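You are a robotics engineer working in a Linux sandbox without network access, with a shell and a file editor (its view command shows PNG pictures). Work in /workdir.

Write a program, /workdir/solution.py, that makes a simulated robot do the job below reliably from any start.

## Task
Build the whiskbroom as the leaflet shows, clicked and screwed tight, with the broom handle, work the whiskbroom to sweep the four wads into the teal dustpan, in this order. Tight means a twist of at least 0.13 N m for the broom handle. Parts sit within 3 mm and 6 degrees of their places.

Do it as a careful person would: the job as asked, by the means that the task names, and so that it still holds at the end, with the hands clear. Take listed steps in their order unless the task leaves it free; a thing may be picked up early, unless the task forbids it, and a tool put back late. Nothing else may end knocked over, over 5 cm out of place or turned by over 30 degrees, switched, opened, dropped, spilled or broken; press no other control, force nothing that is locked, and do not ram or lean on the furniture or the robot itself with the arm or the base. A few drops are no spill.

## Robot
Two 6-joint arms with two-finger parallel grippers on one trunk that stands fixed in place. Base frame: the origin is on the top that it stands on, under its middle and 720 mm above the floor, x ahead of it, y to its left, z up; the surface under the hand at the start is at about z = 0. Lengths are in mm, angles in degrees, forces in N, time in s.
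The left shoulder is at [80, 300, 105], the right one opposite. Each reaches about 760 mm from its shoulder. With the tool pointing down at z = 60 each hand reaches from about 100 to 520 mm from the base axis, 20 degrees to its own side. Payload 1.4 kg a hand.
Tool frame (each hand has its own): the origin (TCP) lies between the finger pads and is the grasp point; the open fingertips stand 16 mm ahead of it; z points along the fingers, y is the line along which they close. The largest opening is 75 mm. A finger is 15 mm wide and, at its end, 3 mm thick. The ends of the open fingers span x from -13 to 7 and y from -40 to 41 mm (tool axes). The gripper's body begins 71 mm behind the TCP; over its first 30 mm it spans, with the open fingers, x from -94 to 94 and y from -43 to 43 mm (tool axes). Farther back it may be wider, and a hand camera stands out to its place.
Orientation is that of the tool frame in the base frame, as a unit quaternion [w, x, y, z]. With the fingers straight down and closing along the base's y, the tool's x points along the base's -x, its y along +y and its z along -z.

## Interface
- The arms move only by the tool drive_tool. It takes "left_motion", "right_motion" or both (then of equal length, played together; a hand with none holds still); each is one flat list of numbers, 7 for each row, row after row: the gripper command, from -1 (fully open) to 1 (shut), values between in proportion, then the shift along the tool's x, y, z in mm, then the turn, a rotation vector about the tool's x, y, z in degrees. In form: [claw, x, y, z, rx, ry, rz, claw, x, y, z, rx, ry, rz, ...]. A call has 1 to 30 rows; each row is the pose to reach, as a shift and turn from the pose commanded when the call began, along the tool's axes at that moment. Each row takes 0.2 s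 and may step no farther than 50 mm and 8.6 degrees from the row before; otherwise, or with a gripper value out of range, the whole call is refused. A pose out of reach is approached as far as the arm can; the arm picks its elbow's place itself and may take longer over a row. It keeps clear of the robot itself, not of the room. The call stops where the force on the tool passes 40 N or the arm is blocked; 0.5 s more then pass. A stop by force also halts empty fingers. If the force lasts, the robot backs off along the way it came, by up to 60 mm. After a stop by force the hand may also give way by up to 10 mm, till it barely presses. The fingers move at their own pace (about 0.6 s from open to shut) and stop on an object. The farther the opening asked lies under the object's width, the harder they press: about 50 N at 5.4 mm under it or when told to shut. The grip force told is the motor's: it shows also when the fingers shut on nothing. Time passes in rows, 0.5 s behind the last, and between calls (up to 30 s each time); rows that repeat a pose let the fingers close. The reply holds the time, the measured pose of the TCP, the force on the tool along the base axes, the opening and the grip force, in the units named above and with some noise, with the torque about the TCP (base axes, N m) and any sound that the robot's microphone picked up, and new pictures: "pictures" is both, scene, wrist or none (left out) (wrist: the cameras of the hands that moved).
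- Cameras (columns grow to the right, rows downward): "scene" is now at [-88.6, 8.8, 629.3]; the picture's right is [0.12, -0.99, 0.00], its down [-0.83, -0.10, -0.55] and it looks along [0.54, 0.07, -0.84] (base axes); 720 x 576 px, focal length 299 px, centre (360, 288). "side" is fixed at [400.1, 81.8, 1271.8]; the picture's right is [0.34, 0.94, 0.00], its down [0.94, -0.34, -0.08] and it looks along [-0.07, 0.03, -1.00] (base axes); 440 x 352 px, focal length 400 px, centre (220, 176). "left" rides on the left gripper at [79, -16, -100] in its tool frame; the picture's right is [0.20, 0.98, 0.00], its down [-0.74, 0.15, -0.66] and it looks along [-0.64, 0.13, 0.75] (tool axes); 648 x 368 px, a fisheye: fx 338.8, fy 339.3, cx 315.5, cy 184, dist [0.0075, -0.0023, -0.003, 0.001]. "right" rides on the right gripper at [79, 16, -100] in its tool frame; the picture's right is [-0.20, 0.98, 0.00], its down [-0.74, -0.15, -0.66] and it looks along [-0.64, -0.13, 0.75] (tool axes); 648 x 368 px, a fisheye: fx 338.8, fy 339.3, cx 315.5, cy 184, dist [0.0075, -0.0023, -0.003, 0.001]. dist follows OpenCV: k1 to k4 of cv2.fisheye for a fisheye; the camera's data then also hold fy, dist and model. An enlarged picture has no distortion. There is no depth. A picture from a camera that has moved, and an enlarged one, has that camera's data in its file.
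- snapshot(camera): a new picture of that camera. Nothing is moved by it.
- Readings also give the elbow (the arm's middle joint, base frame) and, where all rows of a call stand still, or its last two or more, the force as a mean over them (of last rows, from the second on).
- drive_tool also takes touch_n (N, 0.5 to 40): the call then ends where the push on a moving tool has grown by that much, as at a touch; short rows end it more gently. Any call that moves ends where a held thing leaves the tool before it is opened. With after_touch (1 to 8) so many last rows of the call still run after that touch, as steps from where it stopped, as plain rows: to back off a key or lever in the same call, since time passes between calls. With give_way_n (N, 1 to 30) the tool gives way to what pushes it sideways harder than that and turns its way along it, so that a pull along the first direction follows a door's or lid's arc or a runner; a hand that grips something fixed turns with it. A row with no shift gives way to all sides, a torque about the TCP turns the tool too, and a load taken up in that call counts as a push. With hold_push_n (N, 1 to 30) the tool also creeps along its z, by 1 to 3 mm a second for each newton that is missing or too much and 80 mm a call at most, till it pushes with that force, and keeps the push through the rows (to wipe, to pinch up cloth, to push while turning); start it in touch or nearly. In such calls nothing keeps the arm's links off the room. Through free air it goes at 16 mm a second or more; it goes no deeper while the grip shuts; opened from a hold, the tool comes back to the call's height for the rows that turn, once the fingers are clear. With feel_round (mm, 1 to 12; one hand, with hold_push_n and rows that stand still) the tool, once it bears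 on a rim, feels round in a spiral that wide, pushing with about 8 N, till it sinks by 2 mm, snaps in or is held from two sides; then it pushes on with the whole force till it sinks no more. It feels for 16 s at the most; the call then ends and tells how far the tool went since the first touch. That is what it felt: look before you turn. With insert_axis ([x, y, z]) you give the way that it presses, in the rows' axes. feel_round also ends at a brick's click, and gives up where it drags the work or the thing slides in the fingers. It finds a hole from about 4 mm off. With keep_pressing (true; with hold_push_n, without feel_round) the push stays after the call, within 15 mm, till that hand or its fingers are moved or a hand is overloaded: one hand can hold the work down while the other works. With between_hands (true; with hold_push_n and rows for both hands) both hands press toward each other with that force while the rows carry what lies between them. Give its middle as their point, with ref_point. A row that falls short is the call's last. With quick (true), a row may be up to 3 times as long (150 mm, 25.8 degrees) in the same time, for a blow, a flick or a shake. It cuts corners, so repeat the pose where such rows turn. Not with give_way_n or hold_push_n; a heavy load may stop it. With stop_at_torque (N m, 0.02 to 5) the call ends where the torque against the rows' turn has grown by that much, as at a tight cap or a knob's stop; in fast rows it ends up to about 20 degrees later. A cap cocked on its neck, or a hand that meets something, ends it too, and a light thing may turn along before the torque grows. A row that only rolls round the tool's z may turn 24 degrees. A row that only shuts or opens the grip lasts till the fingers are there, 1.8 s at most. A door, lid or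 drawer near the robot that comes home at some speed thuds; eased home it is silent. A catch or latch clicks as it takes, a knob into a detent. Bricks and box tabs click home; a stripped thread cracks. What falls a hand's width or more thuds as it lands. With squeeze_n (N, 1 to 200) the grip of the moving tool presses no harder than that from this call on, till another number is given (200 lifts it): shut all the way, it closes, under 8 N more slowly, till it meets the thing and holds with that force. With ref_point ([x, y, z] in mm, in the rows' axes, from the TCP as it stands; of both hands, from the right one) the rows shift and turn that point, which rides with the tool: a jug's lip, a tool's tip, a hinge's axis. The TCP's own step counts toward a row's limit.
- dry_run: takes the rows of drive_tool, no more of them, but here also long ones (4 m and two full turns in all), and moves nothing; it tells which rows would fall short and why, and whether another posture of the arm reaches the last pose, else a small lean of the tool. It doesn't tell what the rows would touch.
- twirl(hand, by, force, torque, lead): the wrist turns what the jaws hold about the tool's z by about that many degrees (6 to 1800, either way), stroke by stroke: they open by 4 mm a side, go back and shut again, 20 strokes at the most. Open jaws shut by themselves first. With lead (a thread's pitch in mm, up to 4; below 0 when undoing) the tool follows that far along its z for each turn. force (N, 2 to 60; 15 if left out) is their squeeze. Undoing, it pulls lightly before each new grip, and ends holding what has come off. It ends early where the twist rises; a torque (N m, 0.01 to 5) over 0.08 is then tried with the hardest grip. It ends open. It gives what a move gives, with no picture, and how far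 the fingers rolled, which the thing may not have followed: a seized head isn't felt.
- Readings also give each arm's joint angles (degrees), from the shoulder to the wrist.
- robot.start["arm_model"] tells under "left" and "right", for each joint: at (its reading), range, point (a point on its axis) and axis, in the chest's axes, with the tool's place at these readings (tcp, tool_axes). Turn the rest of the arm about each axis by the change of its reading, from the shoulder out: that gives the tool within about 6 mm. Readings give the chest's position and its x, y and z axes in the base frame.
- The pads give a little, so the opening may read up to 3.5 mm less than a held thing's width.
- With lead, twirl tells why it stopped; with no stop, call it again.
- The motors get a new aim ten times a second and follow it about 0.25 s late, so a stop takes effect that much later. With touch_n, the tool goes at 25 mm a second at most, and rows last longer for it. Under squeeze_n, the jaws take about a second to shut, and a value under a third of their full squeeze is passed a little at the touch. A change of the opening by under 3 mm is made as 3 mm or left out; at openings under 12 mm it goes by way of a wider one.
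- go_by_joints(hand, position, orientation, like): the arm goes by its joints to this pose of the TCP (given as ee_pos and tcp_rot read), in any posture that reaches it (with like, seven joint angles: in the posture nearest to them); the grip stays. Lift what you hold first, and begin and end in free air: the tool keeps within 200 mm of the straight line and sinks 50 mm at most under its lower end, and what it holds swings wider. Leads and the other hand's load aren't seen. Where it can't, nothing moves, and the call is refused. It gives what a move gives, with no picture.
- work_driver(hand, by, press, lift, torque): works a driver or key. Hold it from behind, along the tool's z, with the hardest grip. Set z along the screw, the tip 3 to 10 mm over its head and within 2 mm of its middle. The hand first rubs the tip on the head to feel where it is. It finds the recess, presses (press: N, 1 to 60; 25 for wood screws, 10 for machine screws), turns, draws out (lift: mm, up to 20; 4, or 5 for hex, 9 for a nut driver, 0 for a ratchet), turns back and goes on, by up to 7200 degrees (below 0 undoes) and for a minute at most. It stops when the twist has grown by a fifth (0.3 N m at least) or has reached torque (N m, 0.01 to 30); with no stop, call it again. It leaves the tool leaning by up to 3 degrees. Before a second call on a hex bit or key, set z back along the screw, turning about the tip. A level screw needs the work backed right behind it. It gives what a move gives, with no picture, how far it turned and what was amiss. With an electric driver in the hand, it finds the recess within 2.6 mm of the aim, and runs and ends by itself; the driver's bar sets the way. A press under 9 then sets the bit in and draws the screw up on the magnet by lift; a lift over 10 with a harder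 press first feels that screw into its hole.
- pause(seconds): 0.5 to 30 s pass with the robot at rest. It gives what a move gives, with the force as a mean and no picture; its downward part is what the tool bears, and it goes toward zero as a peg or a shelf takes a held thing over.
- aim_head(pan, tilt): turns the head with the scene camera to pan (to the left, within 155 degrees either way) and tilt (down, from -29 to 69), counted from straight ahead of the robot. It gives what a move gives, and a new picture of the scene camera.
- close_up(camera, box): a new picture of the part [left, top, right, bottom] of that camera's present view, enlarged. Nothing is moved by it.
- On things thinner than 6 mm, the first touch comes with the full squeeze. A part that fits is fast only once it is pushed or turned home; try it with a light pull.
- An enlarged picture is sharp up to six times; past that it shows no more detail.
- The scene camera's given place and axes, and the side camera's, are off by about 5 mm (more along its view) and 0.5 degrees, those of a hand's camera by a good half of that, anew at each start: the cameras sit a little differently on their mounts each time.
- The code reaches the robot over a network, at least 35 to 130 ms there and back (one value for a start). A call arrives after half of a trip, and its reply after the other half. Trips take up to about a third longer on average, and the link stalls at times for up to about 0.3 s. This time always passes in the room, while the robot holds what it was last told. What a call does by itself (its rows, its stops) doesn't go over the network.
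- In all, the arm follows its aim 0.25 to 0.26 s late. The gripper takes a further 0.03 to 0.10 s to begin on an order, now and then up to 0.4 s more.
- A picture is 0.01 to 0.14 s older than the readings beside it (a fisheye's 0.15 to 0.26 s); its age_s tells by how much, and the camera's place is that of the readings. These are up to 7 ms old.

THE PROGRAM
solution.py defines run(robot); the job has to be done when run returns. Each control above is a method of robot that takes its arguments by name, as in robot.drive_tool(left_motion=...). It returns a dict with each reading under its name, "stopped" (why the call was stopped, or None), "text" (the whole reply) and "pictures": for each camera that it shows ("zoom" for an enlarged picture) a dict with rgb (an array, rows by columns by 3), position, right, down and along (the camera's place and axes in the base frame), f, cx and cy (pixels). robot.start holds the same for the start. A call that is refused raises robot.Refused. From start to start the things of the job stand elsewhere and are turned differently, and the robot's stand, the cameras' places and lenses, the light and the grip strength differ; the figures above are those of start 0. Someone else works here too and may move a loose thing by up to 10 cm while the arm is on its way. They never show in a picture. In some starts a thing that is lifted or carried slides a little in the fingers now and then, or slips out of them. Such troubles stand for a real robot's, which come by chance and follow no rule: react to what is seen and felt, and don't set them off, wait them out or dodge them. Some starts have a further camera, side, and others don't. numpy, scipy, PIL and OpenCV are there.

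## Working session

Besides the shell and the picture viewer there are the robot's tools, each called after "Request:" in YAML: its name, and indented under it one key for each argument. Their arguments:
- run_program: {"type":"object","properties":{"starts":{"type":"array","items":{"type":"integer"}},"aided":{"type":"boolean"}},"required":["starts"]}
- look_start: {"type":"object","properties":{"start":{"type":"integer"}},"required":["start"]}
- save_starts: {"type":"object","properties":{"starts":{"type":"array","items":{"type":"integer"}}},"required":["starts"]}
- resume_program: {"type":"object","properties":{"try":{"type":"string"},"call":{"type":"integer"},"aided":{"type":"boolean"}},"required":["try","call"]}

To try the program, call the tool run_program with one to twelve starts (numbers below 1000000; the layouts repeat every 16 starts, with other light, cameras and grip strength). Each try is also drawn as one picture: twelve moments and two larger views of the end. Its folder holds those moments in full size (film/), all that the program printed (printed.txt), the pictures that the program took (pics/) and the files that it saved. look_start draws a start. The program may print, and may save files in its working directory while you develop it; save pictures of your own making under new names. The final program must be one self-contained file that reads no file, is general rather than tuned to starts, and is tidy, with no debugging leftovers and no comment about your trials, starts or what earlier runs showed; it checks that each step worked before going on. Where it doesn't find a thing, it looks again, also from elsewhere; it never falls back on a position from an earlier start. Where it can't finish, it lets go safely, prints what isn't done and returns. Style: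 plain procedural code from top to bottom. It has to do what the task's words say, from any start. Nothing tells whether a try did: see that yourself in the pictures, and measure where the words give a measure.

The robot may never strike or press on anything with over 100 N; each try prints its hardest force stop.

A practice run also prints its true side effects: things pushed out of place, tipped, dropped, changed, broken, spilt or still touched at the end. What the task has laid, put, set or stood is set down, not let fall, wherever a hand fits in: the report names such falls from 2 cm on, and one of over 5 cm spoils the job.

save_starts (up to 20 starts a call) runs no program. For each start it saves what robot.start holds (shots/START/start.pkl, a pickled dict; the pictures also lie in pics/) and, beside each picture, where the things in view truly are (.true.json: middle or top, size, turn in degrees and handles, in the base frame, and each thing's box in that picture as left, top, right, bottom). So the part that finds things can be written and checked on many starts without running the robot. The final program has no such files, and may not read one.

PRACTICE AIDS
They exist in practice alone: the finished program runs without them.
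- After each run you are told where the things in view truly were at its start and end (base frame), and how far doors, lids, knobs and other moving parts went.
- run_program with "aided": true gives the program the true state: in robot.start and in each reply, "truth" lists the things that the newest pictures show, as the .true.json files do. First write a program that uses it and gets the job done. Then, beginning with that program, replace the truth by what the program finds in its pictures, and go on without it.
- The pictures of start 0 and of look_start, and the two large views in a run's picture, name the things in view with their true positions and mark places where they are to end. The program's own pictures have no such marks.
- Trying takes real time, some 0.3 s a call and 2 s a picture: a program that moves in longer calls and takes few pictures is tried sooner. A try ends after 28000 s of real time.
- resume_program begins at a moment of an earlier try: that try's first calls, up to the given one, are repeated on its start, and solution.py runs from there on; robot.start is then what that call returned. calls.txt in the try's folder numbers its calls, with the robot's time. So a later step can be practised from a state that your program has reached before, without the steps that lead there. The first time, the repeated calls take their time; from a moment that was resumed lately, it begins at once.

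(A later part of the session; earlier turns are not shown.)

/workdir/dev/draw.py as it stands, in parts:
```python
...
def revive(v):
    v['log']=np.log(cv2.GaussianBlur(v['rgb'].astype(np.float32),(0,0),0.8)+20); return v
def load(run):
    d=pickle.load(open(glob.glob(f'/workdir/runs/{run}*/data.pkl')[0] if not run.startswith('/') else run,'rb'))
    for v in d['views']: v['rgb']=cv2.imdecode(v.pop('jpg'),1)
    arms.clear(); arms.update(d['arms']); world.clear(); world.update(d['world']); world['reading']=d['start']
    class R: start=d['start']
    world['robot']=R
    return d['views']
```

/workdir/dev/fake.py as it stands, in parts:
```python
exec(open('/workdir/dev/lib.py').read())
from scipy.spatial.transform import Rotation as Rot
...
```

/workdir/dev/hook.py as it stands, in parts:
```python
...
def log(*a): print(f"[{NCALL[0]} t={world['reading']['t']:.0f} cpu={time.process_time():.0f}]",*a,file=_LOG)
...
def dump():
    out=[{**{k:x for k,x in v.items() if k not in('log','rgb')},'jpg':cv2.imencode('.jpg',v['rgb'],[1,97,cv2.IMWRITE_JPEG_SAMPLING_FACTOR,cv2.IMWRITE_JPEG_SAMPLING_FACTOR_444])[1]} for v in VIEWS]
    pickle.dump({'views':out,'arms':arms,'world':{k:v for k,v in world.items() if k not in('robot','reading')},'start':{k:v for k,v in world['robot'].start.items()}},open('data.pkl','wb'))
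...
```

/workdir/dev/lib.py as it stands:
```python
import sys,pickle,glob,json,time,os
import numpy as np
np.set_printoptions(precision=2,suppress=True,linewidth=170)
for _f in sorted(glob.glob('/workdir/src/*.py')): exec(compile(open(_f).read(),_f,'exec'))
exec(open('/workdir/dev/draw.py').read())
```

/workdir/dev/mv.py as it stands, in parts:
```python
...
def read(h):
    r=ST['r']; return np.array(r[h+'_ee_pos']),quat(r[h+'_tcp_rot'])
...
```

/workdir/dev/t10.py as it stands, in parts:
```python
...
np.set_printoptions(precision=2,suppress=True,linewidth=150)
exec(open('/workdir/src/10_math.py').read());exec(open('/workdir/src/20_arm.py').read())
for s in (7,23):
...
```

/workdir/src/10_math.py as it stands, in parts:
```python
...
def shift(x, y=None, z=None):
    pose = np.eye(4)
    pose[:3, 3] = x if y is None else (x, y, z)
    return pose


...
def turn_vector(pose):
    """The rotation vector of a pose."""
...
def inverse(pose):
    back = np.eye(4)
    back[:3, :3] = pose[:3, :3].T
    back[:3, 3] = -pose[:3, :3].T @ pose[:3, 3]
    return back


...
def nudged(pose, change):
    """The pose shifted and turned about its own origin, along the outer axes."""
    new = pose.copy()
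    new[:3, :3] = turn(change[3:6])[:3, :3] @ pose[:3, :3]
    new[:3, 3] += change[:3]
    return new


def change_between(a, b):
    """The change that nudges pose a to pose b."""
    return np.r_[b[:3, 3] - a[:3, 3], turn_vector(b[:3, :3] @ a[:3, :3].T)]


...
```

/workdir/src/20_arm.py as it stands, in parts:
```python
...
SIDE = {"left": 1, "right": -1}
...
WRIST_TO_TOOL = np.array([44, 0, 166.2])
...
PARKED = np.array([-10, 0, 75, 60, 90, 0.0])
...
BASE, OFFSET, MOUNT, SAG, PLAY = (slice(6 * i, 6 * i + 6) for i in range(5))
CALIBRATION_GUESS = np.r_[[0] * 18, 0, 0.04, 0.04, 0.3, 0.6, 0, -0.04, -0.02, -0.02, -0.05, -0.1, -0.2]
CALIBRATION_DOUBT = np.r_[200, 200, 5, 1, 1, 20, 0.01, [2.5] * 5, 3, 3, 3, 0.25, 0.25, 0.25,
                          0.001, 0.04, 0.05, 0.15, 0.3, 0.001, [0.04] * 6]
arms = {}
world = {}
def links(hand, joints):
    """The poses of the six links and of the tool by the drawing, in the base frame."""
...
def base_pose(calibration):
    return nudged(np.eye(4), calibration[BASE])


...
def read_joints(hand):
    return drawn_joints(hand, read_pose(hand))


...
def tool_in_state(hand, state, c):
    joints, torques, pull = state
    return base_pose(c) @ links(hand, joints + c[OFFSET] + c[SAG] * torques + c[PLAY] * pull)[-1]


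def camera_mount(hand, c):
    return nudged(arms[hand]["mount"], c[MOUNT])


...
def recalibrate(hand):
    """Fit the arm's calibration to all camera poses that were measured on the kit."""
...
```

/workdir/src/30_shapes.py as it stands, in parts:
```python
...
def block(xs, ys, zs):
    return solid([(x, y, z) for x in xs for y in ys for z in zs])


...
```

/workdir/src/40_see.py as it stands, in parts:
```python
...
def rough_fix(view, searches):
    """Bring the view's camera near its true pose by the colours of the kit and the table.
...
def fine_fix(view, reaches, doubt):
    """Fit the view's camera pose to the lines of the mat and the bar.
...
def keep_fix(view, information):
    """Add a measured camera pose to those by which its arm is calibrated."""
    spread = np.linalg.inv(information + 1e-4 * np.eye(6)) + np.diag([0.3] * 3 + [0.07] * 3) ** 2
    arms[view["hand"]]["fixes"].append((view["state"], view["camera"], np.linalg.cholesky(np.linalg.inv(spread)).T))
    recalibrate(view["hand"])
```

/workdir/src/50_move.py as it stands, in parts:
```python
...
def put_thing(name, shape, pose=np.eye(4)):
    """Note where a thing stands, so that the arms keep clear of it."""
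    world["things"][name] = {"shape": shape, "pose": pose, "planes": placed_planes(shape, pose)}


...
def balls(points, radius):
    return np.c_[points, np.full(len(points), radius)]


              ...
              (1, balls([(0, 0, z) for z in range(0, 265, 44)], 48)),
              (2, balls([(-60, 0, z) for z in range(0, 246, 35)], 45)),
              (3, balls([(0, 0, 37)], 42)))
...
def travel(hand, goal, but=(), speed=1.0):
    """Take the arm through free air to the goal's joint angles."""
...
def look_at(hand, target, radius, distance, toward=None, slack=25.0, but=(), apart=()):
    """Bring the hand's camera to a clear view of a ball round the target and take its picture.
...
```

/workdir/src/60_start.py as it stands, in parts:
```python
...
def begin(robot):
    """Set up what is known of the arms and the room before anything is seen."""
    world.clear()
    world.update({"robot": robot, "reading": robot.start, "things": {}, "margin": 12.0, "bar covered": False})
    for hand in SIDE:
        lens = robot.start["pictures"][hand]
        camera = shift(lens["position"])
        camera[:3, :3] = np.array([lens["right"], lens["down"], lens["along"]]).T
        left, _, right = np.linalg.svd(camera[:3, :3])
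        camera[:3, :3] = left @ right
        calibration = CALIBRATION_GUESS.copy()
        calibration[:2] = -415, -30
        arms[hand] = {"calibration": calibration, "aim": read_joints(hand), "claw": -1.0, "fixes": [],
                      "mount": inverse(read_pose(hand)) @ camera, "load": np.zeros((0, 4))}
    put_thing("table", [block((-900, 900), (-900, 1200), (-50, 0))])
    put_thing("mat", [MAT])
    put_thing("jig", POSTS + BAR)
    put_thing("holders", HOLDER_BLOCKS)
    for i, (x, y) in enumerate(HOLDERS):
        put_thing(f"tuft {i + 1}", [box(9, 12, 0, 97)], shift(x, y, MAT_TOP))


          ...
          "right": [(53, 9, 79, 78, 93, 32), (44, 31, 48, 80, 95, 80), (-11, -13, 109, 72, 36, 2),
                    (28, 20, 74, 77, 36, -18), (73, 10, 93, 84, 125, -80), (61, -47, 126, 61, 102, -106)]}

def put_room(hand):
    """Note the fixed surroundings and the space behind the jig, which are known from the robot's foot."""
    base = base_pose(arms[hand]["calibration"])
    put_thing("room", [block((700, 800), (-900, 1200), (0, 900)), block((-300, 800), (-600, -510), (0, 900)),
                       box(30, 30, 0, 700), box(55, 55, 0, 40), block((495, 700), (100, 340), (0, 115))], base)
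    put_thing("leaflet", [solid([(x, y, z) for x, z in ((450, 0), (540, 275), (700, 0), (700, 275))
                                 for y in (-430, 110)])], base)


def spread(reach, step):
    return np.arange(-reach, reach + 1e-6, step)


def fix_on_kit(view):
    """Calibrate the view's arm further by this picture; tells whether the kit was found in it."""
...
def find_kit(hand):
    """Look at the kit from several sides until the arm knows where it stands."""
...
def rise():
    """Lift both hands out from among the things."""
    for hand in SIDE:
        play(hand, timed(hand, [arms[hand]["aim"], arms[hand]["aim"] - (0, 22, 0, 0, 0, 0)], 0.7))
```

```bash
cd /workdir; cat > dev/t11.py <<'E'
exec(open('/workdir/dev/lib.py').read())
CALIBRATION_DOUBT[7:12]=5
CALIBRATION_DOUBT[2]=15;CALIBRATION_DOUBT[12:15]=float(sys.argv[1])
for s in (4,6,8,9):
    V=load(f'007_start{s}')
    for hand in SIDE:
        c0=arms[hand]['calibration']
        for i in range(3): recalibrate(hand)
        c=arms[hand]['calibration']
        B=inverse(base_pose(c))
        r=np.array([change_between(v['camera'],tool_in_state(v['hand'],v['state'],c)@camera_mount(v['hand'],c)) for v in V if v['hand']==hand and v['share']>.5])
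        print(s,hand,B[:3,3].round(1),turn_vector(B).round(1),c[7:12].round(1),c[12:15].round(1),c[20:23],len(r),np.sqrt((r**2).mean(0)))
E
python3 dev/t11.py 3;python3 dev/t11.py 30; python3 - <<'E'
import pickle,numpy as np
exec(open('/workdir/dev/lib.py').read())
for n in (0,8,24,9,4):
    s=pickle.load(open(f'/workdir/shots/{n}/start.pkl','rb')); world['reading']=s
    for h in SIDE:
        m=s['arm_model'][h]
        print(n,h,np.array(s[h+'_joint angles'])[[0,1,3,4,5,6]]-read_joints(h),s[h+'_ee_pos'],s[h+'_elbow'],links(h,read_joints(h))[2][:3,3])
print(s['arm_model']['left'])
E
```

```text
4 left [471.4  28.9  -2.2] [-0.1  0.2  7.8] [-0.6 -0.4 -4.7  1.2  2.5] [-6.7  2.   5.4] [0.03 0.13 0.68] 6 [0.36 0.42 0.35 0.06 0.08 0.15]
4 right [454.3  34.1 -13.5] [0.2 1.2 7.2] [-0.4  1.5 -3.7 -0.8  3.4] [ 5.6  1.  -2.7] [0.05 0.32 0.73] 5 [0.49 0.16 0.39 0.04 0.13 0.08]
6 left [380.7  35.    4.6] [-0.6  0.6  1. ] [-0.4  0.4  4.2 -0.7  0.6] [-4.   2.3  1.8] [0.02 0.13 0.41] 6 [0.47 0.26 0.19 0.06 0.04 0.08]
6 right [394.2  40.8  -2.4] [0.1 1.4 1.7] [ 0.5 -0.4  0.5 -2.4 -3. ] [ 0.4 -2.9  1.7] [0.03 0.3  0.56] 5 [0.18 0.24 0.2  0.06 0.03 0.04]
8 left [427.3  32.9   9.4] [-0.7  0.1 -0.9] [-0.8  0.5  7.9 -1.6  0.6] [-1.5  0.7  7.3] [0.02 0.02 0.81] 6 [0.81 0.59 0.29 0.12 0.11 0.18]
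8 right [463.1  43.7  -4.5] [ 0.2  1.  -0. ] [-0.1  0.2 -0.6 -1.   2.7] [-1.4 -2.3 -0. ] [0.04 0.26 0.56] 5 [0.29 0.25 0.19 0.05 0.07 0.05]
9 left [415.7  36.3  -3.8] [-0.3  0.8  0.1] [-0.2  0.3 -0.5  0.6  5.6] [ 7.6 -0.9 -4.8] [0.04 0.21 0.58] 6 [0.34 0.3  0.22 0.04 0.06 0.13]
9 right [417.1  43.9  -3.2] [ 0.2  0.9 -0.3] [ 0.1 -0.4 -0.4 -0.2  7.6] [ 2.7 -2.6  1.3] [0.04 0.31 0.51] 5 [0.32 0.33 0.21 0.06 0.08 0.1 ]
4 left [471.7  28.7  -2.9] [-0.1  0.2  7.8] [-0.5 -0.4 -4.8  1.2  2.5] [-6.8  2.   5.9] [0.04 0.15 0.71] 6 [0.35 0.42 0.38 0.06 0.08 0.16]
4 right [454.   33.9 -11.9] [0.2 1.2 7.2] [-0.4  1.3 -3.5 -0.8  3.4] [ 5.7  1.2 -3.1] [0.05 0.33 0.69] 5 [0.53 0.14 0.38 0.04 0.13 0.08]
6 left [380.8  35.    4.5] [-0.6  0.6  1. ] [-0.4  0.4  4.2 -0.7  0.6] [-4.   2.4  1.9] [0.02 0.14 0.42] 6 [0.47 0.25 0.19 0.06 0.04 0.08]
6 right [394.4  40.9  -3.4] [0.1 1.4 1.7] [ 0.5 -0.3  0.3 -2.4 -2.9] [ 0.5 -3.1  1.9] [0.03 0.31 0.58] 5 [0.16 0.2  0.2  0.06 0.03 0.04]
8 left [427.7  32.7   8.6] [-0.7  0.1 -0.9] [-0.7  0.5  7.8 -1.6  0.6] [-1.5  0.8  7.7] [0.02 0.04 0.84] 6 [0.83 0.58 0.4  0.14 0.1  0.18]
8 right [463.1  43.8  -5.1] [ 0.2  1.  -0. ] [-0.1  0.4 -0.7 -1.   2.8] [-1.4 -2.6  0.1] [0.04 0.26 0.56] 5 [0.29 0.27 0.18 0.05 0.07 0.05]
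9 left [415.5  36.4  -3.4] [-0.3  0.8  0.1] [-0.3  0.3 -0.5  0.6  5.6] [ 7.6 -0.9 -5.2] [0.04 0.2  0.56] 6 [0.35 0.29 0.19 0.03 0.06 0.12]
9 right [417.3  44.1  -4.2] [ 0.2  0.9 -0.3] [ 0.2 -0.3 -0.6 -0.2  7.7] [ 2.7 -2.9  1.5] [0.04 0.32 0.53] 5 [0.28 0.31 0.19 0.06 0.07 0.1 ]
0 left [-0.01 -0.04  0.18 -0.08 -0.06 -0.07] [399.7, 296.6, 130.3] [191.1, 299.0, 345.1] [190.91 299.3  344.47]
0 right [-0.02  0.04  0.02 -0.1  -0.03  0.12] [399.3, -296.5, 131.0] [190.8, -299.0, 345.1] [ 190.56 -299.49  344.63]
8 left [-0.   -0.09 -0.   -0.03 -0.04  0.03] [419.9, 290.9, 124.9] [184.1, 298.1, 348.1] [183.93 298.26 347.58]
8 right [ 0.04 -0.02  0.09 -0.12  0.07  0.08] [399.5, -296.9, 130.8] [191.0, -299.0, 345.1] [ 191.25 -299.63  344.32]
24 left [-0.    0.01  0.03 -0.05 -0.04  0.03] [419.9, 290.9, 125.0] [184.0, 298.0, 347.9] [183.94 298.26 347.57]
24 right [-0.04 -0.05  0.1  -0.11 -0.04  0.11] [399.6, -296.8, 130.7] [191.0, -298.8, 344.9] [ 191.35 -299.45  344.27]
9 left [ 0.01 -0.04  0.08 -0.08 -0.05  0.07] [399.9, 296.5, 131.9] [191.3, 298.9, 344.1] [191.31 299.34 344.29]
9 right [-0.07 -0.08  0.15 -0.13 -0.04  0.  ] [399.7, -297.3, 130.7] [191.1, -299.0, 345.0] [ 191.47 -299.38  344.21]
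4 left [ 0.01 -0.01  0.06 -0.06 -0.04  0.05] [397.5, 296.4, 131.5] [191.1, 299.0, 344.8] [191.21 299.34 344.33]
4 right [-0.06 -0.07  0.09 -0.08 -0.04 -0.02] [399.3, -296.6, 130.7] [191.0, -298.9, 345.1] [ 191.03 -299.41  344.42]
{'at': [0.29, 24.9, 0.0, 72.66, 82.52, 89.53, 0.78], 'range': [[-148.0, 173.0], [-88.0, 118.0], [0.0, 0.0], [2.0, 175.0], [-88.0, 88.0], [2.0, 178.0], [-118.0, 118.0]], 'point': [[60.0, 300.0, -40.9], [80.0, 299.9, 0.0], [80.0, 299.9, 0.0], [191.1, 299.3, 239.5], [441.9, 298.0, 266.8], [481.3, 297.9, 192.7], [441.8, 297.8, 157.5]], 'axis': [[0.0, 0.0, -1.0], [0.0051, 1.0, 0.0], [0.0, 0.0, 0.0], [0.0051, 1.0, 0.0], [0.0051, 1.0, 0.0], [1.0, -0.0051, -0.0013], [0.0013, 0.0082, 1.0]], 'slides': [False, False, False, False, False, False, False], 'tcp': [397.6, 296.3, 26.5], 'tool_axes': [[-1.0, -0.0085, 0.0014], [-0.0085, 0.9999, -0.0082], [-0.0013, -0.0082, -1.0]]}
```

```bash
cd /workdir; python3 - <<'E'
import re
p='/workdir/src/50_move.py'; s=open(p).read()
s=s.replace("(2, balls([(-60, 0, z) for z in range(0, 246, 35)], 45)),","(2, np.vstack([balls([(-60, 0, z) for z in range(35, 246, 35)], 45), balls([(-35, 0, -5)], 70)])),")
open(p,'w').write(s)
p='/workdir/src/60_start.py'; s=open(p).read()
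s=s.replace("(61, -47, 126, 61, 102, -106)","(55, -22, 110, 68, 102, -106)").replace("(-600, -510)","(-600, -500)")
open(p,'w').write(s)
p='/workdir/src/20_arm.py'; s=open(p).read()
s=s.replace("np.r_[200, 200, 5, 1, 1, 20, 0.01, [2.5] * 5, 3, 3, 3,","np.r_[200, 200, 10, 1, 1, 20, 0.01, 1, 1.5, 4, 4, 4, 4, 4, 4,")
open(p,'w').write(s)
E
cat > dev/e2.py <<'E'
def experiment(robot):
    begin(robot); world['margin']=25
    put_room('left'); rise()
    put_thing('loose',[block((-210,130),(-410,-110),(0,130))]); put_thing('pan',[block((0,300),(300,700),(0,70))])
    rng=np.random.default_rng(2)
    for hand in SIDE:
        views=find_kit(hand); put_room(hand)
        log(hand,[round(float(v['share']),2) for v in views])
        for i in range(20):
            tgt=rng.uniform([-130,-120,9],[0,170,60])*[1,SIDE[hand],1]
            d=[rng.normal()*.5+.2,rng.normal()*.5,-1]
            try: v=look_at(hand,tgt,200,rng.uniform(170,300),d,slack=35)
            except Trouble as e: log(e); continue
            pred=v['camera']; ok=fix_on_kit(v); log(hand,i,round(v['share'],2),change_between(pred,v['camera']),v['state'][0].round())
        travel(hand,PARKED)
E
./mk e2; python3 dev/fake.py | tail -7
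```

```text
right 2 89 29.799999999999997 0.04
right 2 76 32.599999999999994 0.04
right 2 63 35.599999999999994 0.09
right 2 71 38.199999999999996 0.06
right 2 48 42.99999999999999 0.08
right 2 60 44.99999999999999 0.06
right 2 71 50.599999999999994 0.07
```

Request:
run_program:
  starts: [8,9,4]

```text
start 8: the program ran to its end; ended at 286 s after 171 calls; force stops 0; side effects: none; picture: runs/008_start8/film.png
truly, at the start (base frame, mm): bristle bar middle [465.0, 40.0, 95.0], turned -90.0 degrees; broom collar middle [399.0, -291.0, 6.0], turned 135.0 degrees; grip sleeve middle [278.0, -143.0, 33.0], turned 5.0 degrees; bristle tuft middle [423.0, 318.0, 58.0], turned -90.0 degrees; bristle tuft middle [425.0, 255.0, 58.0], turned -90.0 degrees; bristle tuft middle [425.0, 195.0, 58.0], turned -90.0 degrees; bristle tuft middle [315.0, 315.0, 58.0], turned -90.0 degrees; bristle tuft middle [315.0, 256.0, 58.0], turned -90.0 degrees; bristle tuft middle [315.0, 196.0, 58.0], turned -90.0 degrees; broom shoulder middle [478.0, -187.0, 23.0], turned -93.0 degrees; broom handle middle [370.0, -149.0, 67.0], turned -90.0 degrees; hanging cap middle [342.0, -198.0, 22.0], turned 12.0 degrees; teal dustpan middle [571.0, 513.0, 32.0], turned 163.0 degrees; orange tissue wad middle [374.0, 447.0, 13.0], turned 157.0 degrees; red tissue wad middle [306.0, 460.0, 13.0], turned -6.0 degrees; purple tissue wad middle [376.0, 509.0, 14.0], turned 10.0 degrees
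truly, at the end (base frame, mm): bristle bar middle [465.0, 40.0, 95.0], turned -90.0 degrees; broom collar middle [399.0, -291.0, 6.0], turned 135.0 degrees; grip sleeve middle [278.0, -143.0, 33.0], turned 5.0 degrees; bristle tuft middle [426.0, 315.0, 58.0], turned -90.0 degrees; bristle tuft middle [425.0, 255.0, 58.0], turned -90.0 degrees; bristle tuft middle [425.0, 195.0, 58.0], turned -90.0 degrees; bristle tuft middle [315.0, 315.0, 58.0], turned -90.0 degrees; bristle tuft middle [315.0, 256.0, 58.0], turned -90.0 degrees; bristle tuft middle [315.0, 196.0, 58.0], turned -90.0 degrees; broom shoulder middle [478.0, -187.0, 23.0], turned -93.0 degrees; broom handle middle [370.0, -149.0, 67.0], turned -90.0 degrees; hanging cap middle [342.0, -198.0, 22.0], turned 12.0 degrees; teal dustpan middle [571.0, 513.0, 32.0], turned 163.0 degrees; orange tissue wad middle [374.0, 447.0, 13.0], turned 157.0 degrees; purple tissue wad middle [376.0, 509.0, 14.0], turned 10.0 degrees; red tissue wad middle [306.0, 460.0, 13.0], turned -6.0 degrees

start 9: the program ran to its end; ended at 298 s after 170 calls; force stops 0; side effects: none; picture: runs/008_start9/film.png
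truly, at the start (base frame, mm): bristle bar middle [415.0, 40.0, 95.0], turned -90.0 degrees; broom collar middle [343.0, -339.0, 6.0], turned 71.0 degrees; grip sleeve middle [294.0, -259.0, 33.0], turned -36.0 degrees; bristle tuft middle [375.0, 315.0, 58.0], turned -90.0 degrees; bristle tuft middle [375.0, 255.0, 58.0], turned -90.0 degrees; bristle tuft middle [375.0, 195.0, 58.0], turned -90.0 degrees; bristle tuft middle [265.0, 315.0, 58.0], turned -90.0 degrees; bristle tuft middle [265.0, 255.0, 58.0], turned -90.0 degrees; bristle tuft middle [265.0, 195.0, 58.0], turned -90.0 degrees; broom shoulder middle [400.0, -173.0, 47.0], turned -90.0 degrees; broom handle middle [320.0, -150.0, 67.0], turned -90.0 degrees; hanging cap middle [474.0, -138.0, 12.0], turned -96.0 degrees; teal dustpan middle [518.0, 479.0, 32.0], turned 178.0 degrees; orange tissue wad middle [316.0, 443.0, 13.0], turned 171.0 degrees; small yellow t-shirt middle [606.0, 229.0, 32.0], its own corners (two of the hem, then the upper outer ends) [[527.0, 225.0, 1.0], [599.0, 233.0, 1.0], [655.0, 131.0, 1.0], [551.0, 306.0, 1.0]], the middle of its top edge [690.0, 206.0, 5.0], 21% lying open; red tissue wad middle [233.0, 428.0, 13.0], turned 6.0 degrees
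truly, at the end (base frame, mm): bristle bar middle [415.0, 40.0, 95.0], turned -90.0 degrees; broom collar middle [343.0, -339.0, 6.0], turned 71.0 degrees; grip sleeve middle [294.0, -259.0, 33.0], turned -36.0 degrees; bristle tuft middle [375.0, 315.0, 58.0], turned -90.0 degrees; bristle tuft middle [375.0, 255.0, 58.0], turned -90.0 degrees; bristle tuft middle [375.0, 195.0, 58.0], turned -90.0 degrees; bristle tuft middle [265.0, 315.0, 58.0], turned -90.0 degrees; bristle tuft middle [265.0, 255.0, 58.0], turned -90.0 degrees; bristle tuft middle [265.0, 195.0, 58.0], turned -90.0 degrees; broom shoulder middle [400.0, -173.0, 47.0], turned -90.0 degrees; broom handle middle [320.0, -150.0, 67.0], turned -90.0 degrees; hanging cap middle [474.0, -138.0, 12.0], turned -96.0 degrees; teal dustpan middle [518.0, 479.0, 32.0], turned 178.0 degrees; orange tissue wad middle [316.0, 443.0, 13.0], turned 171.0 degrees; purple tissue wad middle [348.0, 535.0, 14.0], turned -4.0 degrees; small yellow t-shirt middle [606.0, 229.0, 32.0], its own corners (two of the hem, then the upper outer ends) [[527.0, 225.0, 1.0], [599.0, 233.0, 1.0], [655.0, 131.0, 1.0], [551.0, 306.0, 1.0]], the middle of its top edge [690.0, 206.0, 5.0], 21% lying open

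start 4: the program ran to its end; ended at 170 s after 98 calls; force stops 0; side effects: none; picture: runs/008_start4/film.png
truly, at the start (base frame, mm): bristle bar middle [448.0, 29.0, 95.0], turned -83.0 degrees; broom collar middle [506.0, -135.0, 12.0], turned -100.0 degrees; grip sleeve middle [300.0, -188.0, 33.0], turned 61.0 degrees; bristle tuft middle [374.0, 297.0, 58.0], turned -83.0 degrees; bristle tuft middle [382.0, 238.0, 58.0], turned -83.0 degrees; bristle tuft middle [389.0, 178.0, 58.0], turned -83.0 degrees; bristle tuft middle [265.0, 283.0, 58.0], turned -83.0 degrees; bristle tuft middle [272.0, 224.0, 58.0], turned -83.0 degrees; bristle tuft middle [280.0, 164.0, 58.0], turned -83.0 degrees; broom shoulder middle [460.0, -184.0, 47.0], turned -83.0 degrees; broom handle middle [378.0, -171.0, 67.0], turned -83.0 degrees; hanging cap middle [394.0, -270.0, 22.0], turned -22.0 degrees; teal dustpan middle [580.0, 451.0, 32.0], turned -176.0 degrees; orange tissue wad middle [389.0, 466.0, 13.0], turned 171.0 degrees; red tissue wad middle [294.0, 438.0, 13.0], turned -17.0 degrees; green tissue wad middle [287.0, 506.0, 13.0], turned 2.0 degrees
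truly, at the end (base frame, mm): bristle bar middle [448.0, 29.0, 95.0], turned -83.0 degrees; broom collar middle [506.0, -135.0, 12.0], turned -100.0 degrees; grip sleeve middle [300.0, -188.0, 33.0], turned 61.0 degrees; bristle tuft middle [374.0, 297.0, 58.0], turned -83.0 degrees; bristle tuft middle [382.0, 238.0, 58.0], turned -83.0 degrees; bristle tuft middle [389.0, 178.0, 58.0], turned -83.0 degrees; bristle tuft middle [265.0, 283.0, 58.0], turned -83.0 degrees; bristle tuft middle [272.0, 224.0, 58.0], turned -83.0 degrees; bristle tuft middle [280.0, 164.0, 58.0], turned -83.0 degrees; broom shoulder middle [460.0, -184.0, 47.0], turned -83.0 degrees; broom handle middle [378.0, -171.0, 67.0], turned -83.0 degrees; hanging cap middle [394.0, -270.0, 22.0], turned -22.0 degrees; teal dustpan middle [580.0, 451.0, 32.0], turned -176.0 degrees; grey project board middle [359.0, 18.0, 49.0], turned -83.0 degrees; orange tissue wad middle [389.0, 466.0, 13.0], turned 171.0 degrees; red tissue wad middle [294.0, 438.0, 13.0], turned -17.0 degrees
ERROR
```

```bash
cd /workdir; for d in runs/008_start8; do echo $d; cut -c1-150 $d/log.txt; done; grep -h -c . runs/008*/log.txt
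```

```text
runs/008_start8
[23 t=37 cpu=8] left [0.69, 0.84, 0.77, 0.2, 0.89, 0.18]
[26 t=43 cpu=8] left 0 0.1 [-25.16   3.53   8.04   0.83  -4.7    0.27] [ 58.  17.  73.  73.  96. -65.]
[30 t=52 cpu=9] left 1 0.36 [12.11  5.19  7.95 -0.54  1.85  0.42] [ 59.   5.  95.  39. 101.  89.]
[33 t=55 cpu=9] left 2 0.33 [-2.06  4.86  1.78 -0.85 -0.42 -0.56] [ 54.   5.  92.  49. 115.  83.]
[36 t=58 cpu=10] left 3 0.74 [ 9.66  0.66  7.15 -0.13  0.8   0.36] [41. 18. 71. 53. 86. 90.]
[39 t=64 cpu=11] left 4 0.21 [-1.64  3.15 -7.44 -0.45 -0.28  1.23] [ 22.  16.  80.  81.  72. -34.]
[42 t=68 cpu=11] left 5 0.38 [-0.95 -5.64  6.1   0.69  1.22 -0.23] [26. 24. 66. 79. 69.  4.]
[45 t=72 cpu=11] left 6 0.34 [ 6.18 -0.74  6.36  0.34  1.58 -0.07] [37. 21. 69. 64. 67. 20.]
[48 t=75 cpu=12] left 7 0.4 [ 4.27 -5.82  4.22  0.26  1.13 -0.03] [34. 20. 75. 58. 73. 36.]
[52 t=80 cpu=12] left 8 0.42 [-0.27 -2.69  5.55  0.76  0.76  0.32] [41. 44. 35. 72. 62. 59.]
[56 t=85 cpu=13] left 9 0.38 [11.23 -2.39  8.63  0.76  2.13 -0.83] [16. 10. 86. 73. 54. -8.]
[59 t=91 cpu=14] left 10 0.09 [12.83  0.16  3.52 -0.26  3.6  -0.79] [ 55.   3.  97.  43.  99. -56.]
[62 t=96 cpu=14] left 11 0.07 [ 8.45  3.2  -4.33 -0.4  -0.02  1.52] [ 67.  13.  70.  77. 101.  27.]
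[65 t=100 cpu=15] left 12 0.37 [ 3.33 -5.29  2.64  0.16  0.48  0.25] [37. 31. 57. 71. 81. 39.]
[68 t=103 cpu=15] left 13 0.34 [ 3.72 -5.41  4.96  0.13  1.4  -0.24] [29. 17. 76. 60. 69. 29.]
[71 t=106 cpu=15] left 14 0.0 [0. 0. 0. 0. 0. 0.] [49. 25. 64. 66. 65. 31.]
[74 t=110 cpu=16] left 15 0.41 [-0.77  5.48  6.84  0.91  1.6  -0.55] [42. 33. 54. 77. 68. -7.]
[77 t=113 cpu=16] left 16 0.0 [0. 0. 0. 0. 0. 0.] [ 65.  21.  72.  73.  84. -18.]
[80 t=118 cpu=16] left 17 0.17 [-3.43 -3.53 -1.38  0.62 -0.14 -0.98] [ 47.  -8. 108.  40. 102.  42.]
[83 t=122 cpu=17] left 18 0.85 [ 0.86 -1.68 11.13 -0.76  1.62  0.07] [36. 15. 90. 22. 74. 81.]
[86 t=130 cpu=18] left 19 0.11 [ 2.96 -0.2   0.96  0.05  1.24  0.27] [ 47.  37.  52.  81. 121. -29.]
[105 t=164 cpu=25] right [0.71, 0.78, 0.55, 0.67, 0.77, 0.63]
[108 t=170 cpu=26] right 0 0.71 [-0.    1.35  0.62 -0.26  0.03 -0.23] [ 77.   2. 108.  62. 120. -60.]
[111 t=175 cpu=27] right 1 0.89 [-0.85  0.14  0.83 -0.18 -0.09 -0.1 ] [  73.   18.   87.   72.  142. -113.]
[114 t=180 cpu=28] right 2 0.84 [-0.81  1.07 -0.23 -0.1   0.2  -0.12] [ 65.  42.  75.  65. 145. -62.]
[117 t=184 cpu=29] right 3 0.9 [-1.52 -0.2  -0.24  0.08 -0.09  0.32] [ 61.  20.  73.  84. 117. -96.]
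[120 t=189 cpu=30] right 4 0.72 [ 0.96 -0.02 -0.07  0.08 -0.19 -0.14] [  43.    9.   97.   28.   78. -102.]
[124 t=195 cpu=30] right 5 0.86 [ 0.48 -0.78 -0.42 -0.15 -0.01 -0.12] [  68.   33.   74.   68.  125. -105.]
[128 t=205 cpu=32] right 6 0.86 [-0.92  0.65 -0.79  0.   -0.24  0.11] [ 39.  11.  77.  76. 107.  30.]
[131 t=210 cpu=33] right 7 0.92 [ 0.31 -0.17 -0.95 -0.13 -0.01 -0.09] [24. 10. 85. 57. 83. 76.]
[134 t=214 cpu=34] right 8 0.89 [ 1.43  0.12 -0.58 -0.05  0.24 -0.02] [ 15.   4. 108.  35.  49. 102.]
[138 t=224 cpu=35] right 9 0.74 [ 0.72 -0.52  0.49  0.01 -0.06 -0.05] [ 57.  23.  82.  43. 113. -85.]
[141 t=228 cpu=36] right 10 0.84 [-1.2   0.41 -0.15 -0.07 -0.06 -0.01] [ 73.  38.  47.  74. 117. -98.]
[144 t=233 cpu=37] right 11 0.89 [ 0.37 -0.28 -0.72  0.13 -0.21 -0.14] [ 68.  48.  71.  83. 148. -88.]
[147 t=240 cpu=38] right 12 0.81 [-0.88  1.03 -0.46  0.05 -0.11 -0.08] [ 54.  30.  55.  63.  98. -39.]
[151 t=246 cpu=39] right 13 0.72 [-0.32  0.2  -0.44 -0.14 -0.21 -0.14] [ 77.  30.  99.  38. 143. -79.]
[154 t=253 cpu=40] right 14 0.84 [ 0.39  0.05  0.14 -0.01 -0.08 -0.11] [44. 29. 64. 64. 88. 11.]
[157 t=259 cpu=41] right 15 0.72 [ 0.55 -0.38  0.17  0.01  0.02  0.  ] [ 55.  34.  67.  63.  88. -48.]
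[160 t=265 cpu=42] right 16 0.68 [ 0.16  0.26 -0.04  0.06 -0.06 -0.1 ] [ 56.  15.  76.  55. 100.  66.]
[163 t=270 cpu=43] right 17 0.76 [-0.16  0.32  0.26 -0.14 -0.07  0.2 ] [ 46.  35.  63.  69.  82. -11.]
[166 t=275 cpu=44] right 18 0.78 [ 0.64  0.08  0.25  0.07 -0.07 -0.06] [51. 33. 71. 49. 83. -5.]
[170 t=281 cpu=46] right 19 0.76 [-0.84  0.31 -0.33  0.05 -0.09  0.15] [ 65.  28.  73.  66. 104. -17.]
33
42
42
```

```bash
cd /workdir; tail -4 runs/008_start4/log.txt | cut -c1-250; head -1 runs/008_start4/log.txt; cat > dev/t11.py <<'E'
exec(open('/workdir/dev/lib.py').read())
V7=load('007_start8'); c7=arms['left']['calibration'].copy()
V=load('008_start8')
print(arms['left']['calibration'][:18]); print(c7[:18])
ims=[]
for v,w in zip(V[:6],V7): print(v['share'],change_between(w['camera'],v['camera']),v['state'][0]-w['state'][0])
arms['left']['calibration']=c7
for v in V[:26]:
    revive(v); v['camera']=pred=tool_in_state('left',v['state'],c7)@camera_mount('left',c7)
    rough_fix(v, [[spread(6, 6)] * 3 + [spread(3, 1.5)] * 3, [spread(2, 2)] * 3 + [spread(0.7, 0.7)] * 3])
    sh,inf=fine_fix(v,(12,9,6,4,3,2),(8,2)); print(round(sh,2),change_between(pred,v['camera']),v['state'][0].round())
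E
python3 dev/t11.py
```

```text
  File "solution.py", line 733, in travel
    raise Trouble(f"the {hand} arm found no clear way")
<run_path>.Trouble: the right arm found no clear way

[20 t=35 cpu=10] left [0.69, 0.69, 0.46, 0.35, 0.14, 0.19]
[-427.57  -12.89   -6.41    0.05   -1.15    3.21    0.      4.16   -3.01    8.41   -2.43   -1.47   -4.93   16.7     3.49   -0.9     0.56   -0.13]
[-427.23  -39.34   -8.72    0.69   -0.13    0.92    0.     -0.71    0.9     7.46   -1.56    0.6    -1.44    0.75    7.65    0.04   -0.05   -0.01]
0.6854460093896714 [-0.43 51.33 -0.01  0.03 -0.08 -0.23] [-0.02 -0.13  0.13  0.02  0.25 -0.06]
0.8359375 [ 1.   49.04  0.56 -0.55 -0.07  0.05] [-0.1   0.31 -0.57 -0.06 -0.36  0.05]
0.7696078431372549 [ 1.32 51.13  0.54 -0.13  0.25  0.  ] [ 0.01  0.12 -0.34  0.31  0.08 -0.06]
0.1978021978021978 [20.84 14.38  1.45 -1.9   0.14  0.23] [0.12 0.02 0.02 0.06 0.23 0.28]
0.8903654485049833 [-0.18 -0.51 -0.01  0.19 -0.17 -0.06] [ 0.06  0.04  0.09 -0.05  0.15 -0.04]
0.18446601941747573 [-13.24  -8.77  29.59   3.59  -1.93   0.35] [ 0.02 -0.29  0.2  -0.34 -0.09 -0.19]
0.84 [-0.16 -1.02  0.39 -0.06  0.14 -0.05] [40. -3. 87. 79. 92. 23.]
0.87 [-0.37  0.4  -0.75  0.13 -0.21  0.05] [51. 29. 53. 80. 98. 63.]
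0.85 [ 0.57 -0.9  -0.33 -0.05  0.12 -0.15] [ 12.  -5. 109.  46.  43.  57.]
0.52 [ 0.37 14.05  0.15 -0.05  0.05  0.05] [  30.   14.   75.   71.   65. -108.]
0.86 [ 0.14 -0.17  0.34  0.13 -0.07  0.05] [  65.    3.   96.   75.  119. -104.]
0.9 [-1.9  -0.41 -0.22 -0.25 -0.09 -0.46] [ 76. -47. 135.  46. 123. -98.]
0.88 [-0.58 -0.99  1.27  0.21 -0.   -0.12] [ 58.  17.  73.  73.  96. -65.]
0.48 [ 7.3  -1.17 -0.11  0.26  0.54  0.46] [ 59.   5.  95.  39. 101.  89.]
0.15 [-9.89 -9.11 -5.52 -2.49 -2.42 -1.95] [ 54.   5.  92.  49. 115.  83.]
0.89 [-0.3  -0.42  0.29  0.09  0.12 -0.01] [41. 18. 71. 53. 86. 90.]
0.9 [ 1.58 -0.13 -0.97 -0.14 -0.34 -0.34] [ 22.  16.  80.  81.  72. -34.]
0.82 [-0.88 -0.5  -0.34 -0.19 -0.22 -0.12] [26. 24. 66. 79. 69.  4.]
0.89 [-0.22  0.66  0.16  0.14  0.06  0.07] [37. 21. 69. 64. 67. 20.]
0.92 [-0.96 -0.76  0.05  0.06  0.04 -0.06] [34. 20. 75. 58. 73. 36.]
0.87 [-5.01  5.42 -5.03 -0.19 -0.71  0.22] [41. 44. 35. 72. 62. 59.]
0.87 [-0.27 -0.35 -0.73 -0.14 -0.08 -0.23] [16. 10. 86. 73. 54. -8.]
0.94 [ 0.68 -0.28  0.98  0.13  0.14 -0.06] [ 55.   3.  97.  43.  99. -56.]
0.79 [-0.37 -0.17  0.39  0.12 -0.02  0.06] [ 67.  13.  70.  77. 101.  27.]
0.89 [-0.25  1.23 -0.09  0.12 -0.    0.2 ] [37. 31. 57. 71. 81. 39.]
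0.89 [-0.13  0.25 -0.33  0.05  0.06 -0.05] [29. 17. 76. 60. 69. 29.]
0.86 [-0.74 -0.09 -0.07  0.09 -0.06  0.05] [49. 25. 64. 66. 65. 31.]
0.89 [-1.51  0.74 -0.41  0.01 -0.1  -0.23] [42. 33. 54. 77. 68. -7.]
0.89 [-0.19 -0.26  0.39  0.11 -0.02 -0.14] [ 65.  21.  72.  73.  84. -18.]
0.74 [-0.59 -1.14  0.04 -0.09  0.17 -0.14] [ 47.  -8. 108.  40. 102.  42.]
0.96 [ 0.42 -1.9   0.32  0.21  0.29  0.1 ] [36. 15. 90. 22. 74. 81.]
0.91 [-0.14 -0.33  0.48  0.01 -0.56 -0.28] [ 47.  37.  52.  81. 121. -29.]
```

```bash
cd /workdir; cat > dev/t12.py <<'E'
exec(open('/workdir/dev/lib.py').read())
D={}
for s,hands in ((8,SIDE),(9,SIDE),(4,['left'])):
    load(f'007_start{s}'); c7={h:arms[h]['calibration'].copy() for h in SIDE}; f7={h:list(arms[h]['fixes']) for h in SIDE}
    V=load(f'008_start{s}')
    for h in hands:
        arms[h]['calibration']=c7[h]; arms[h]['fixes']=f7[h]; out=[]
        for it in range(2):
          out=[]
          for v in V:
            if v['hand']!=h: continue
            revive(v); c=arms[h]['calibration']; v['camera']=pred=tool_in_state(h,v['state'],c)@camera_mount(h,c)
            sh,inf=fine_fix(v,(8,6,4,3,2,2),(8,2)); v.pop('log')
            if sh>.66:
                out.append((v['state'],v['camera'],inf))
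                if it==0: keep_fix(v,inf)
        D[s,h]=(out,arms[h]['calibration'],arms[h]['mount']); print(s,h,len(out))
pickle.dump(D,open('/workdir/dev/poses2.pkl','wb'))
E
python3 dev/t12.py; cat > dev/t13.py <<'E'
exec(open('/workdir/dev/lib.py').read())
D=pickle.load(open('/workdir/dev/poses2.pkl','rb'))
def chain(hand,q,x):
    P=links(hand,q); T=np.eye(4); prev=np.eye(4)
    for i in range(6):
        T=T@inverse(prev)@P[i]; prev=P[i]
        if x[i].any(): T=T@nudged(np.eye(4),x[i])
    return T@shift(WRIST_TO_TOOL)
def fit(key,free,show=False):
    out,c0,mount=D[key]; h=key[1]
    W=[np.linalg.cholesky(np.linalg.inv(np.linalg.inv(I+1e-4*np.eye(6))*0.25+np.diag([.15]*3+[.03]*3)**2)).T for _,_,I in out]
    def res(z,raw=False):
        c=z[:30]; x=np.zeros(36); x[free]=z[30:]; x=x.reshape(6,6); R=[]
        for ((q,tq,pull),cam,_),w in zip(out,W):
            e=change_between(cam,base_pose(c)@chain(h,q+c[OFFSET]+c[SAG]*tq+c[PLAY]*pull,x)@nudged(mount,c[MOUNT]))
            R.append(e if raw else w@e)
        if raw: return np.array(R)
        return np.r_[np.ravel(R),(c-CALIBRATION_GUESS)/CALIBRATION_DOUBT,z[30:]/np.array([30 if f%6<3 else 3 for f in free])]
    r=least_squares(res,np.r_[c0,np.zeros(len(free))],loss='soft_l1',f_scale=2,max_nfev=12,x_scale=np.r_[np.minimum(CALIBRATION_DOUBT,3),np.ones(len(free))])
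    e=res(r.x,True); print(key,free,round(2*r.cost),len(out)*6,np.median(abs(e),0)*1.48,r.x[30:].round(1))
    if show: print('   ',inverse(base_pose(r.x))[:3,3],r.x[7:18],'\n   ',r.x[18:30])
for key in D:
    fit(key,[],True)
for key in [(8,'left'),(9,'right')]:
    fit(key,[8,12,14],True); fit(key,[18,19,20,24,25,26],True); fit(key,[3,4,9,11,15,17,21,23,28,29],True)
E
time python3 dev/t13.py
```

```text
8 left 26
8 right 23
9 left 26
9 right 25
4 left 25
(8, 'left') [] 938 156 [0.56 0.72 0.46 0.09 0.13 0.1 ] []
    [427.3   34.71   9.82] [-0.39  0.32  8.35 -1.44  0.61 -1.19  0.9   6.87  0.06 -0.12 -0.01] 
    [ 0.    0.05 -0.04  0.24  0.71  0.   -0.09 -0.07 -0.05 -0.06 -0.06 -0.04]
(8, 'right') [] 407 138 [0.58 0.47 0.35 0.1  0.11 0.12] []
    [464.31  43.94  -5.12] [-0.13  0.62 -0.88 -0.77  2.54 -1.34 -2.21  0.64 -0.28 -0.06  0.03] 
    [-0.    0.04 -0.    0.41  0.91  0.   -0.14 -0.04 -0.   -0.01  0.02 -0.11]
(9, 'left') [] 619 156 [0.61 0.44 0.16 0.08 0.09 0.11] []
    [415.52  38.69  -1.48] [-0.14 -0.09  0.04  0.82  5.48  7.39 -1.14 -6.22 -0.38  0.22 -0.01] 
    [-0.    0.04  0.02  0.21  0.64 -0.   -0.2  -0.05 -0.02 -0.01 -0.01 -0.09]
(9, 'right') [] 620 150 [0.81 0.64 0.19 0.11 0.1  0.14] []
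    [417.7   43.49  -2.79] [ 0.25 -0.68 -0.2   0.    7.47  2.6  -2.24  1.54 -0.1   0.08  0.04] 
    [-0.    0.06  0.05  0.34  0.7   0.   -0.05 -0.06 -0.02 -0.   -0.02 -0.07]
(4, 'left') [] 621 150 [0.63 0.52 0.21 0.07 0.09 0.16] []
    [472.55  31.36   1.76] [-0.9  -0.69 -4.29  1.45  2.2  -7.22  1.43  4.89  0.15  0.26 -0.01] 
    [-0.    0.06  0.04  0.1   0.51  0.   -0.09 -0.05 -0.04 -0.06  0.   -0.09]
(8, 'left') [8, 12, 14] 930 156 [0.6  0.63 0.44 0.08 0.13 0.09] [-1.  -0.9  0.2]
    [427.21  34.74   8.88] [-0.55  0.81  8.03 -1.44  0.59 -1.2   0.84  6.66  0.07 -0.12 -0.01] 
    [ 0.    0.06 -0.06  0.26  0.7   0.   -0.09 -0.06 -0.05 -0.07 -0.05 -0.04]
(8, 'left') [18, 19, 20, 24, 25, 26] 921 156 [0.75 0.7  0.35 0.1  0.11 0.11] [-0.1 -0.9  1.7 -0.2 -0.1  6.7]
    [427.04  33.98   8.71] [-0.68  0.26  8.26 -1.41  0.58 -1.17  1.07  0.12  0.06 -0.12 -0.01] 
    [ 0.    0.06  0.    0.28  0.59  0.   -0.09 -0.06 -0.05 -0.07 -0.05 -0.04]
(8, 'left') [3, 4, 9, 11, 15, 17, 21, 23, 28, 29] 781 156 [0.78 0.54 0.39 0.09 0.1  0.12] [ 0.2 -0.2 -0.3  0.4  0.1 -0.1  1.5  0.3 -0.1 -0.3]
    [428.37  34.46  10.66] [-0.06 -0.02  8.39  0.13  0.48 -1.19  0.99  7.23  0.08 -0.08 -0.01] 
    [-0.    0.04 -0.03  0.3   0.59  0.   -0.1  -0.07 -0.04 -0.05 -0.04 -0.04]
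(9, 'right') [8, 12, 14] 601 150 [0.69 0.58 0.14 0.1  0.1  0.15] [-0.4 -3.  -2. ]
    [417.16  42.98  -3.56] [ 0.38 -0.19 -1.06 -0.02  7.46  2.42 -2.24  1.29 -0.09  0.09  0.04] 
    [-0.    0.05  0.1   0.29  0.72  0.   -0.04 -0.06 -0.03 -0.   -0.02 -0.07]
(9, 'right') [18, 19, 20, 24, 25, 26] 595 150 [0.62 0.57 0.23 0.11 0.1  0.15] [ 1.1 -0.   1.2  1.1 -0.   1.1]
    [417.2   43.1   -5.15] [ 0.47 -0.05 -0.52 -0.02  7.46  2.38 -2.31  0.02 -0.1   0.1   0.04] 
    [ 0.    0.05 -0.06  0.47  0.69  0.   -0.04 -0.06 -0.02 -0.   -0.02 -0.07]
(9, 'right') [3, 4, 9, 11, 15, 17, 21, 23, 28, 29] 557 150 [0.56 0.57 0.23 0.08 0.08 0.18] [-0.3  0.3  0.2 -0.1  0.3  0.3 -0.5 -0.3  0.1  2.6]
    [419.04  42.18  -2.58] [ 0.02 -0.8  -0.24  0.56  4.93  2.61 -2.24  1.59 -0.12  0.07  0.04] 
    [-0.    0.06  0.05  0.37  0.71  0.   -0.03 -0.06 -0.02  0.    0.   -0.09]
real	0m12.021s
user	0m13.481s
sys	0m0.028s
```

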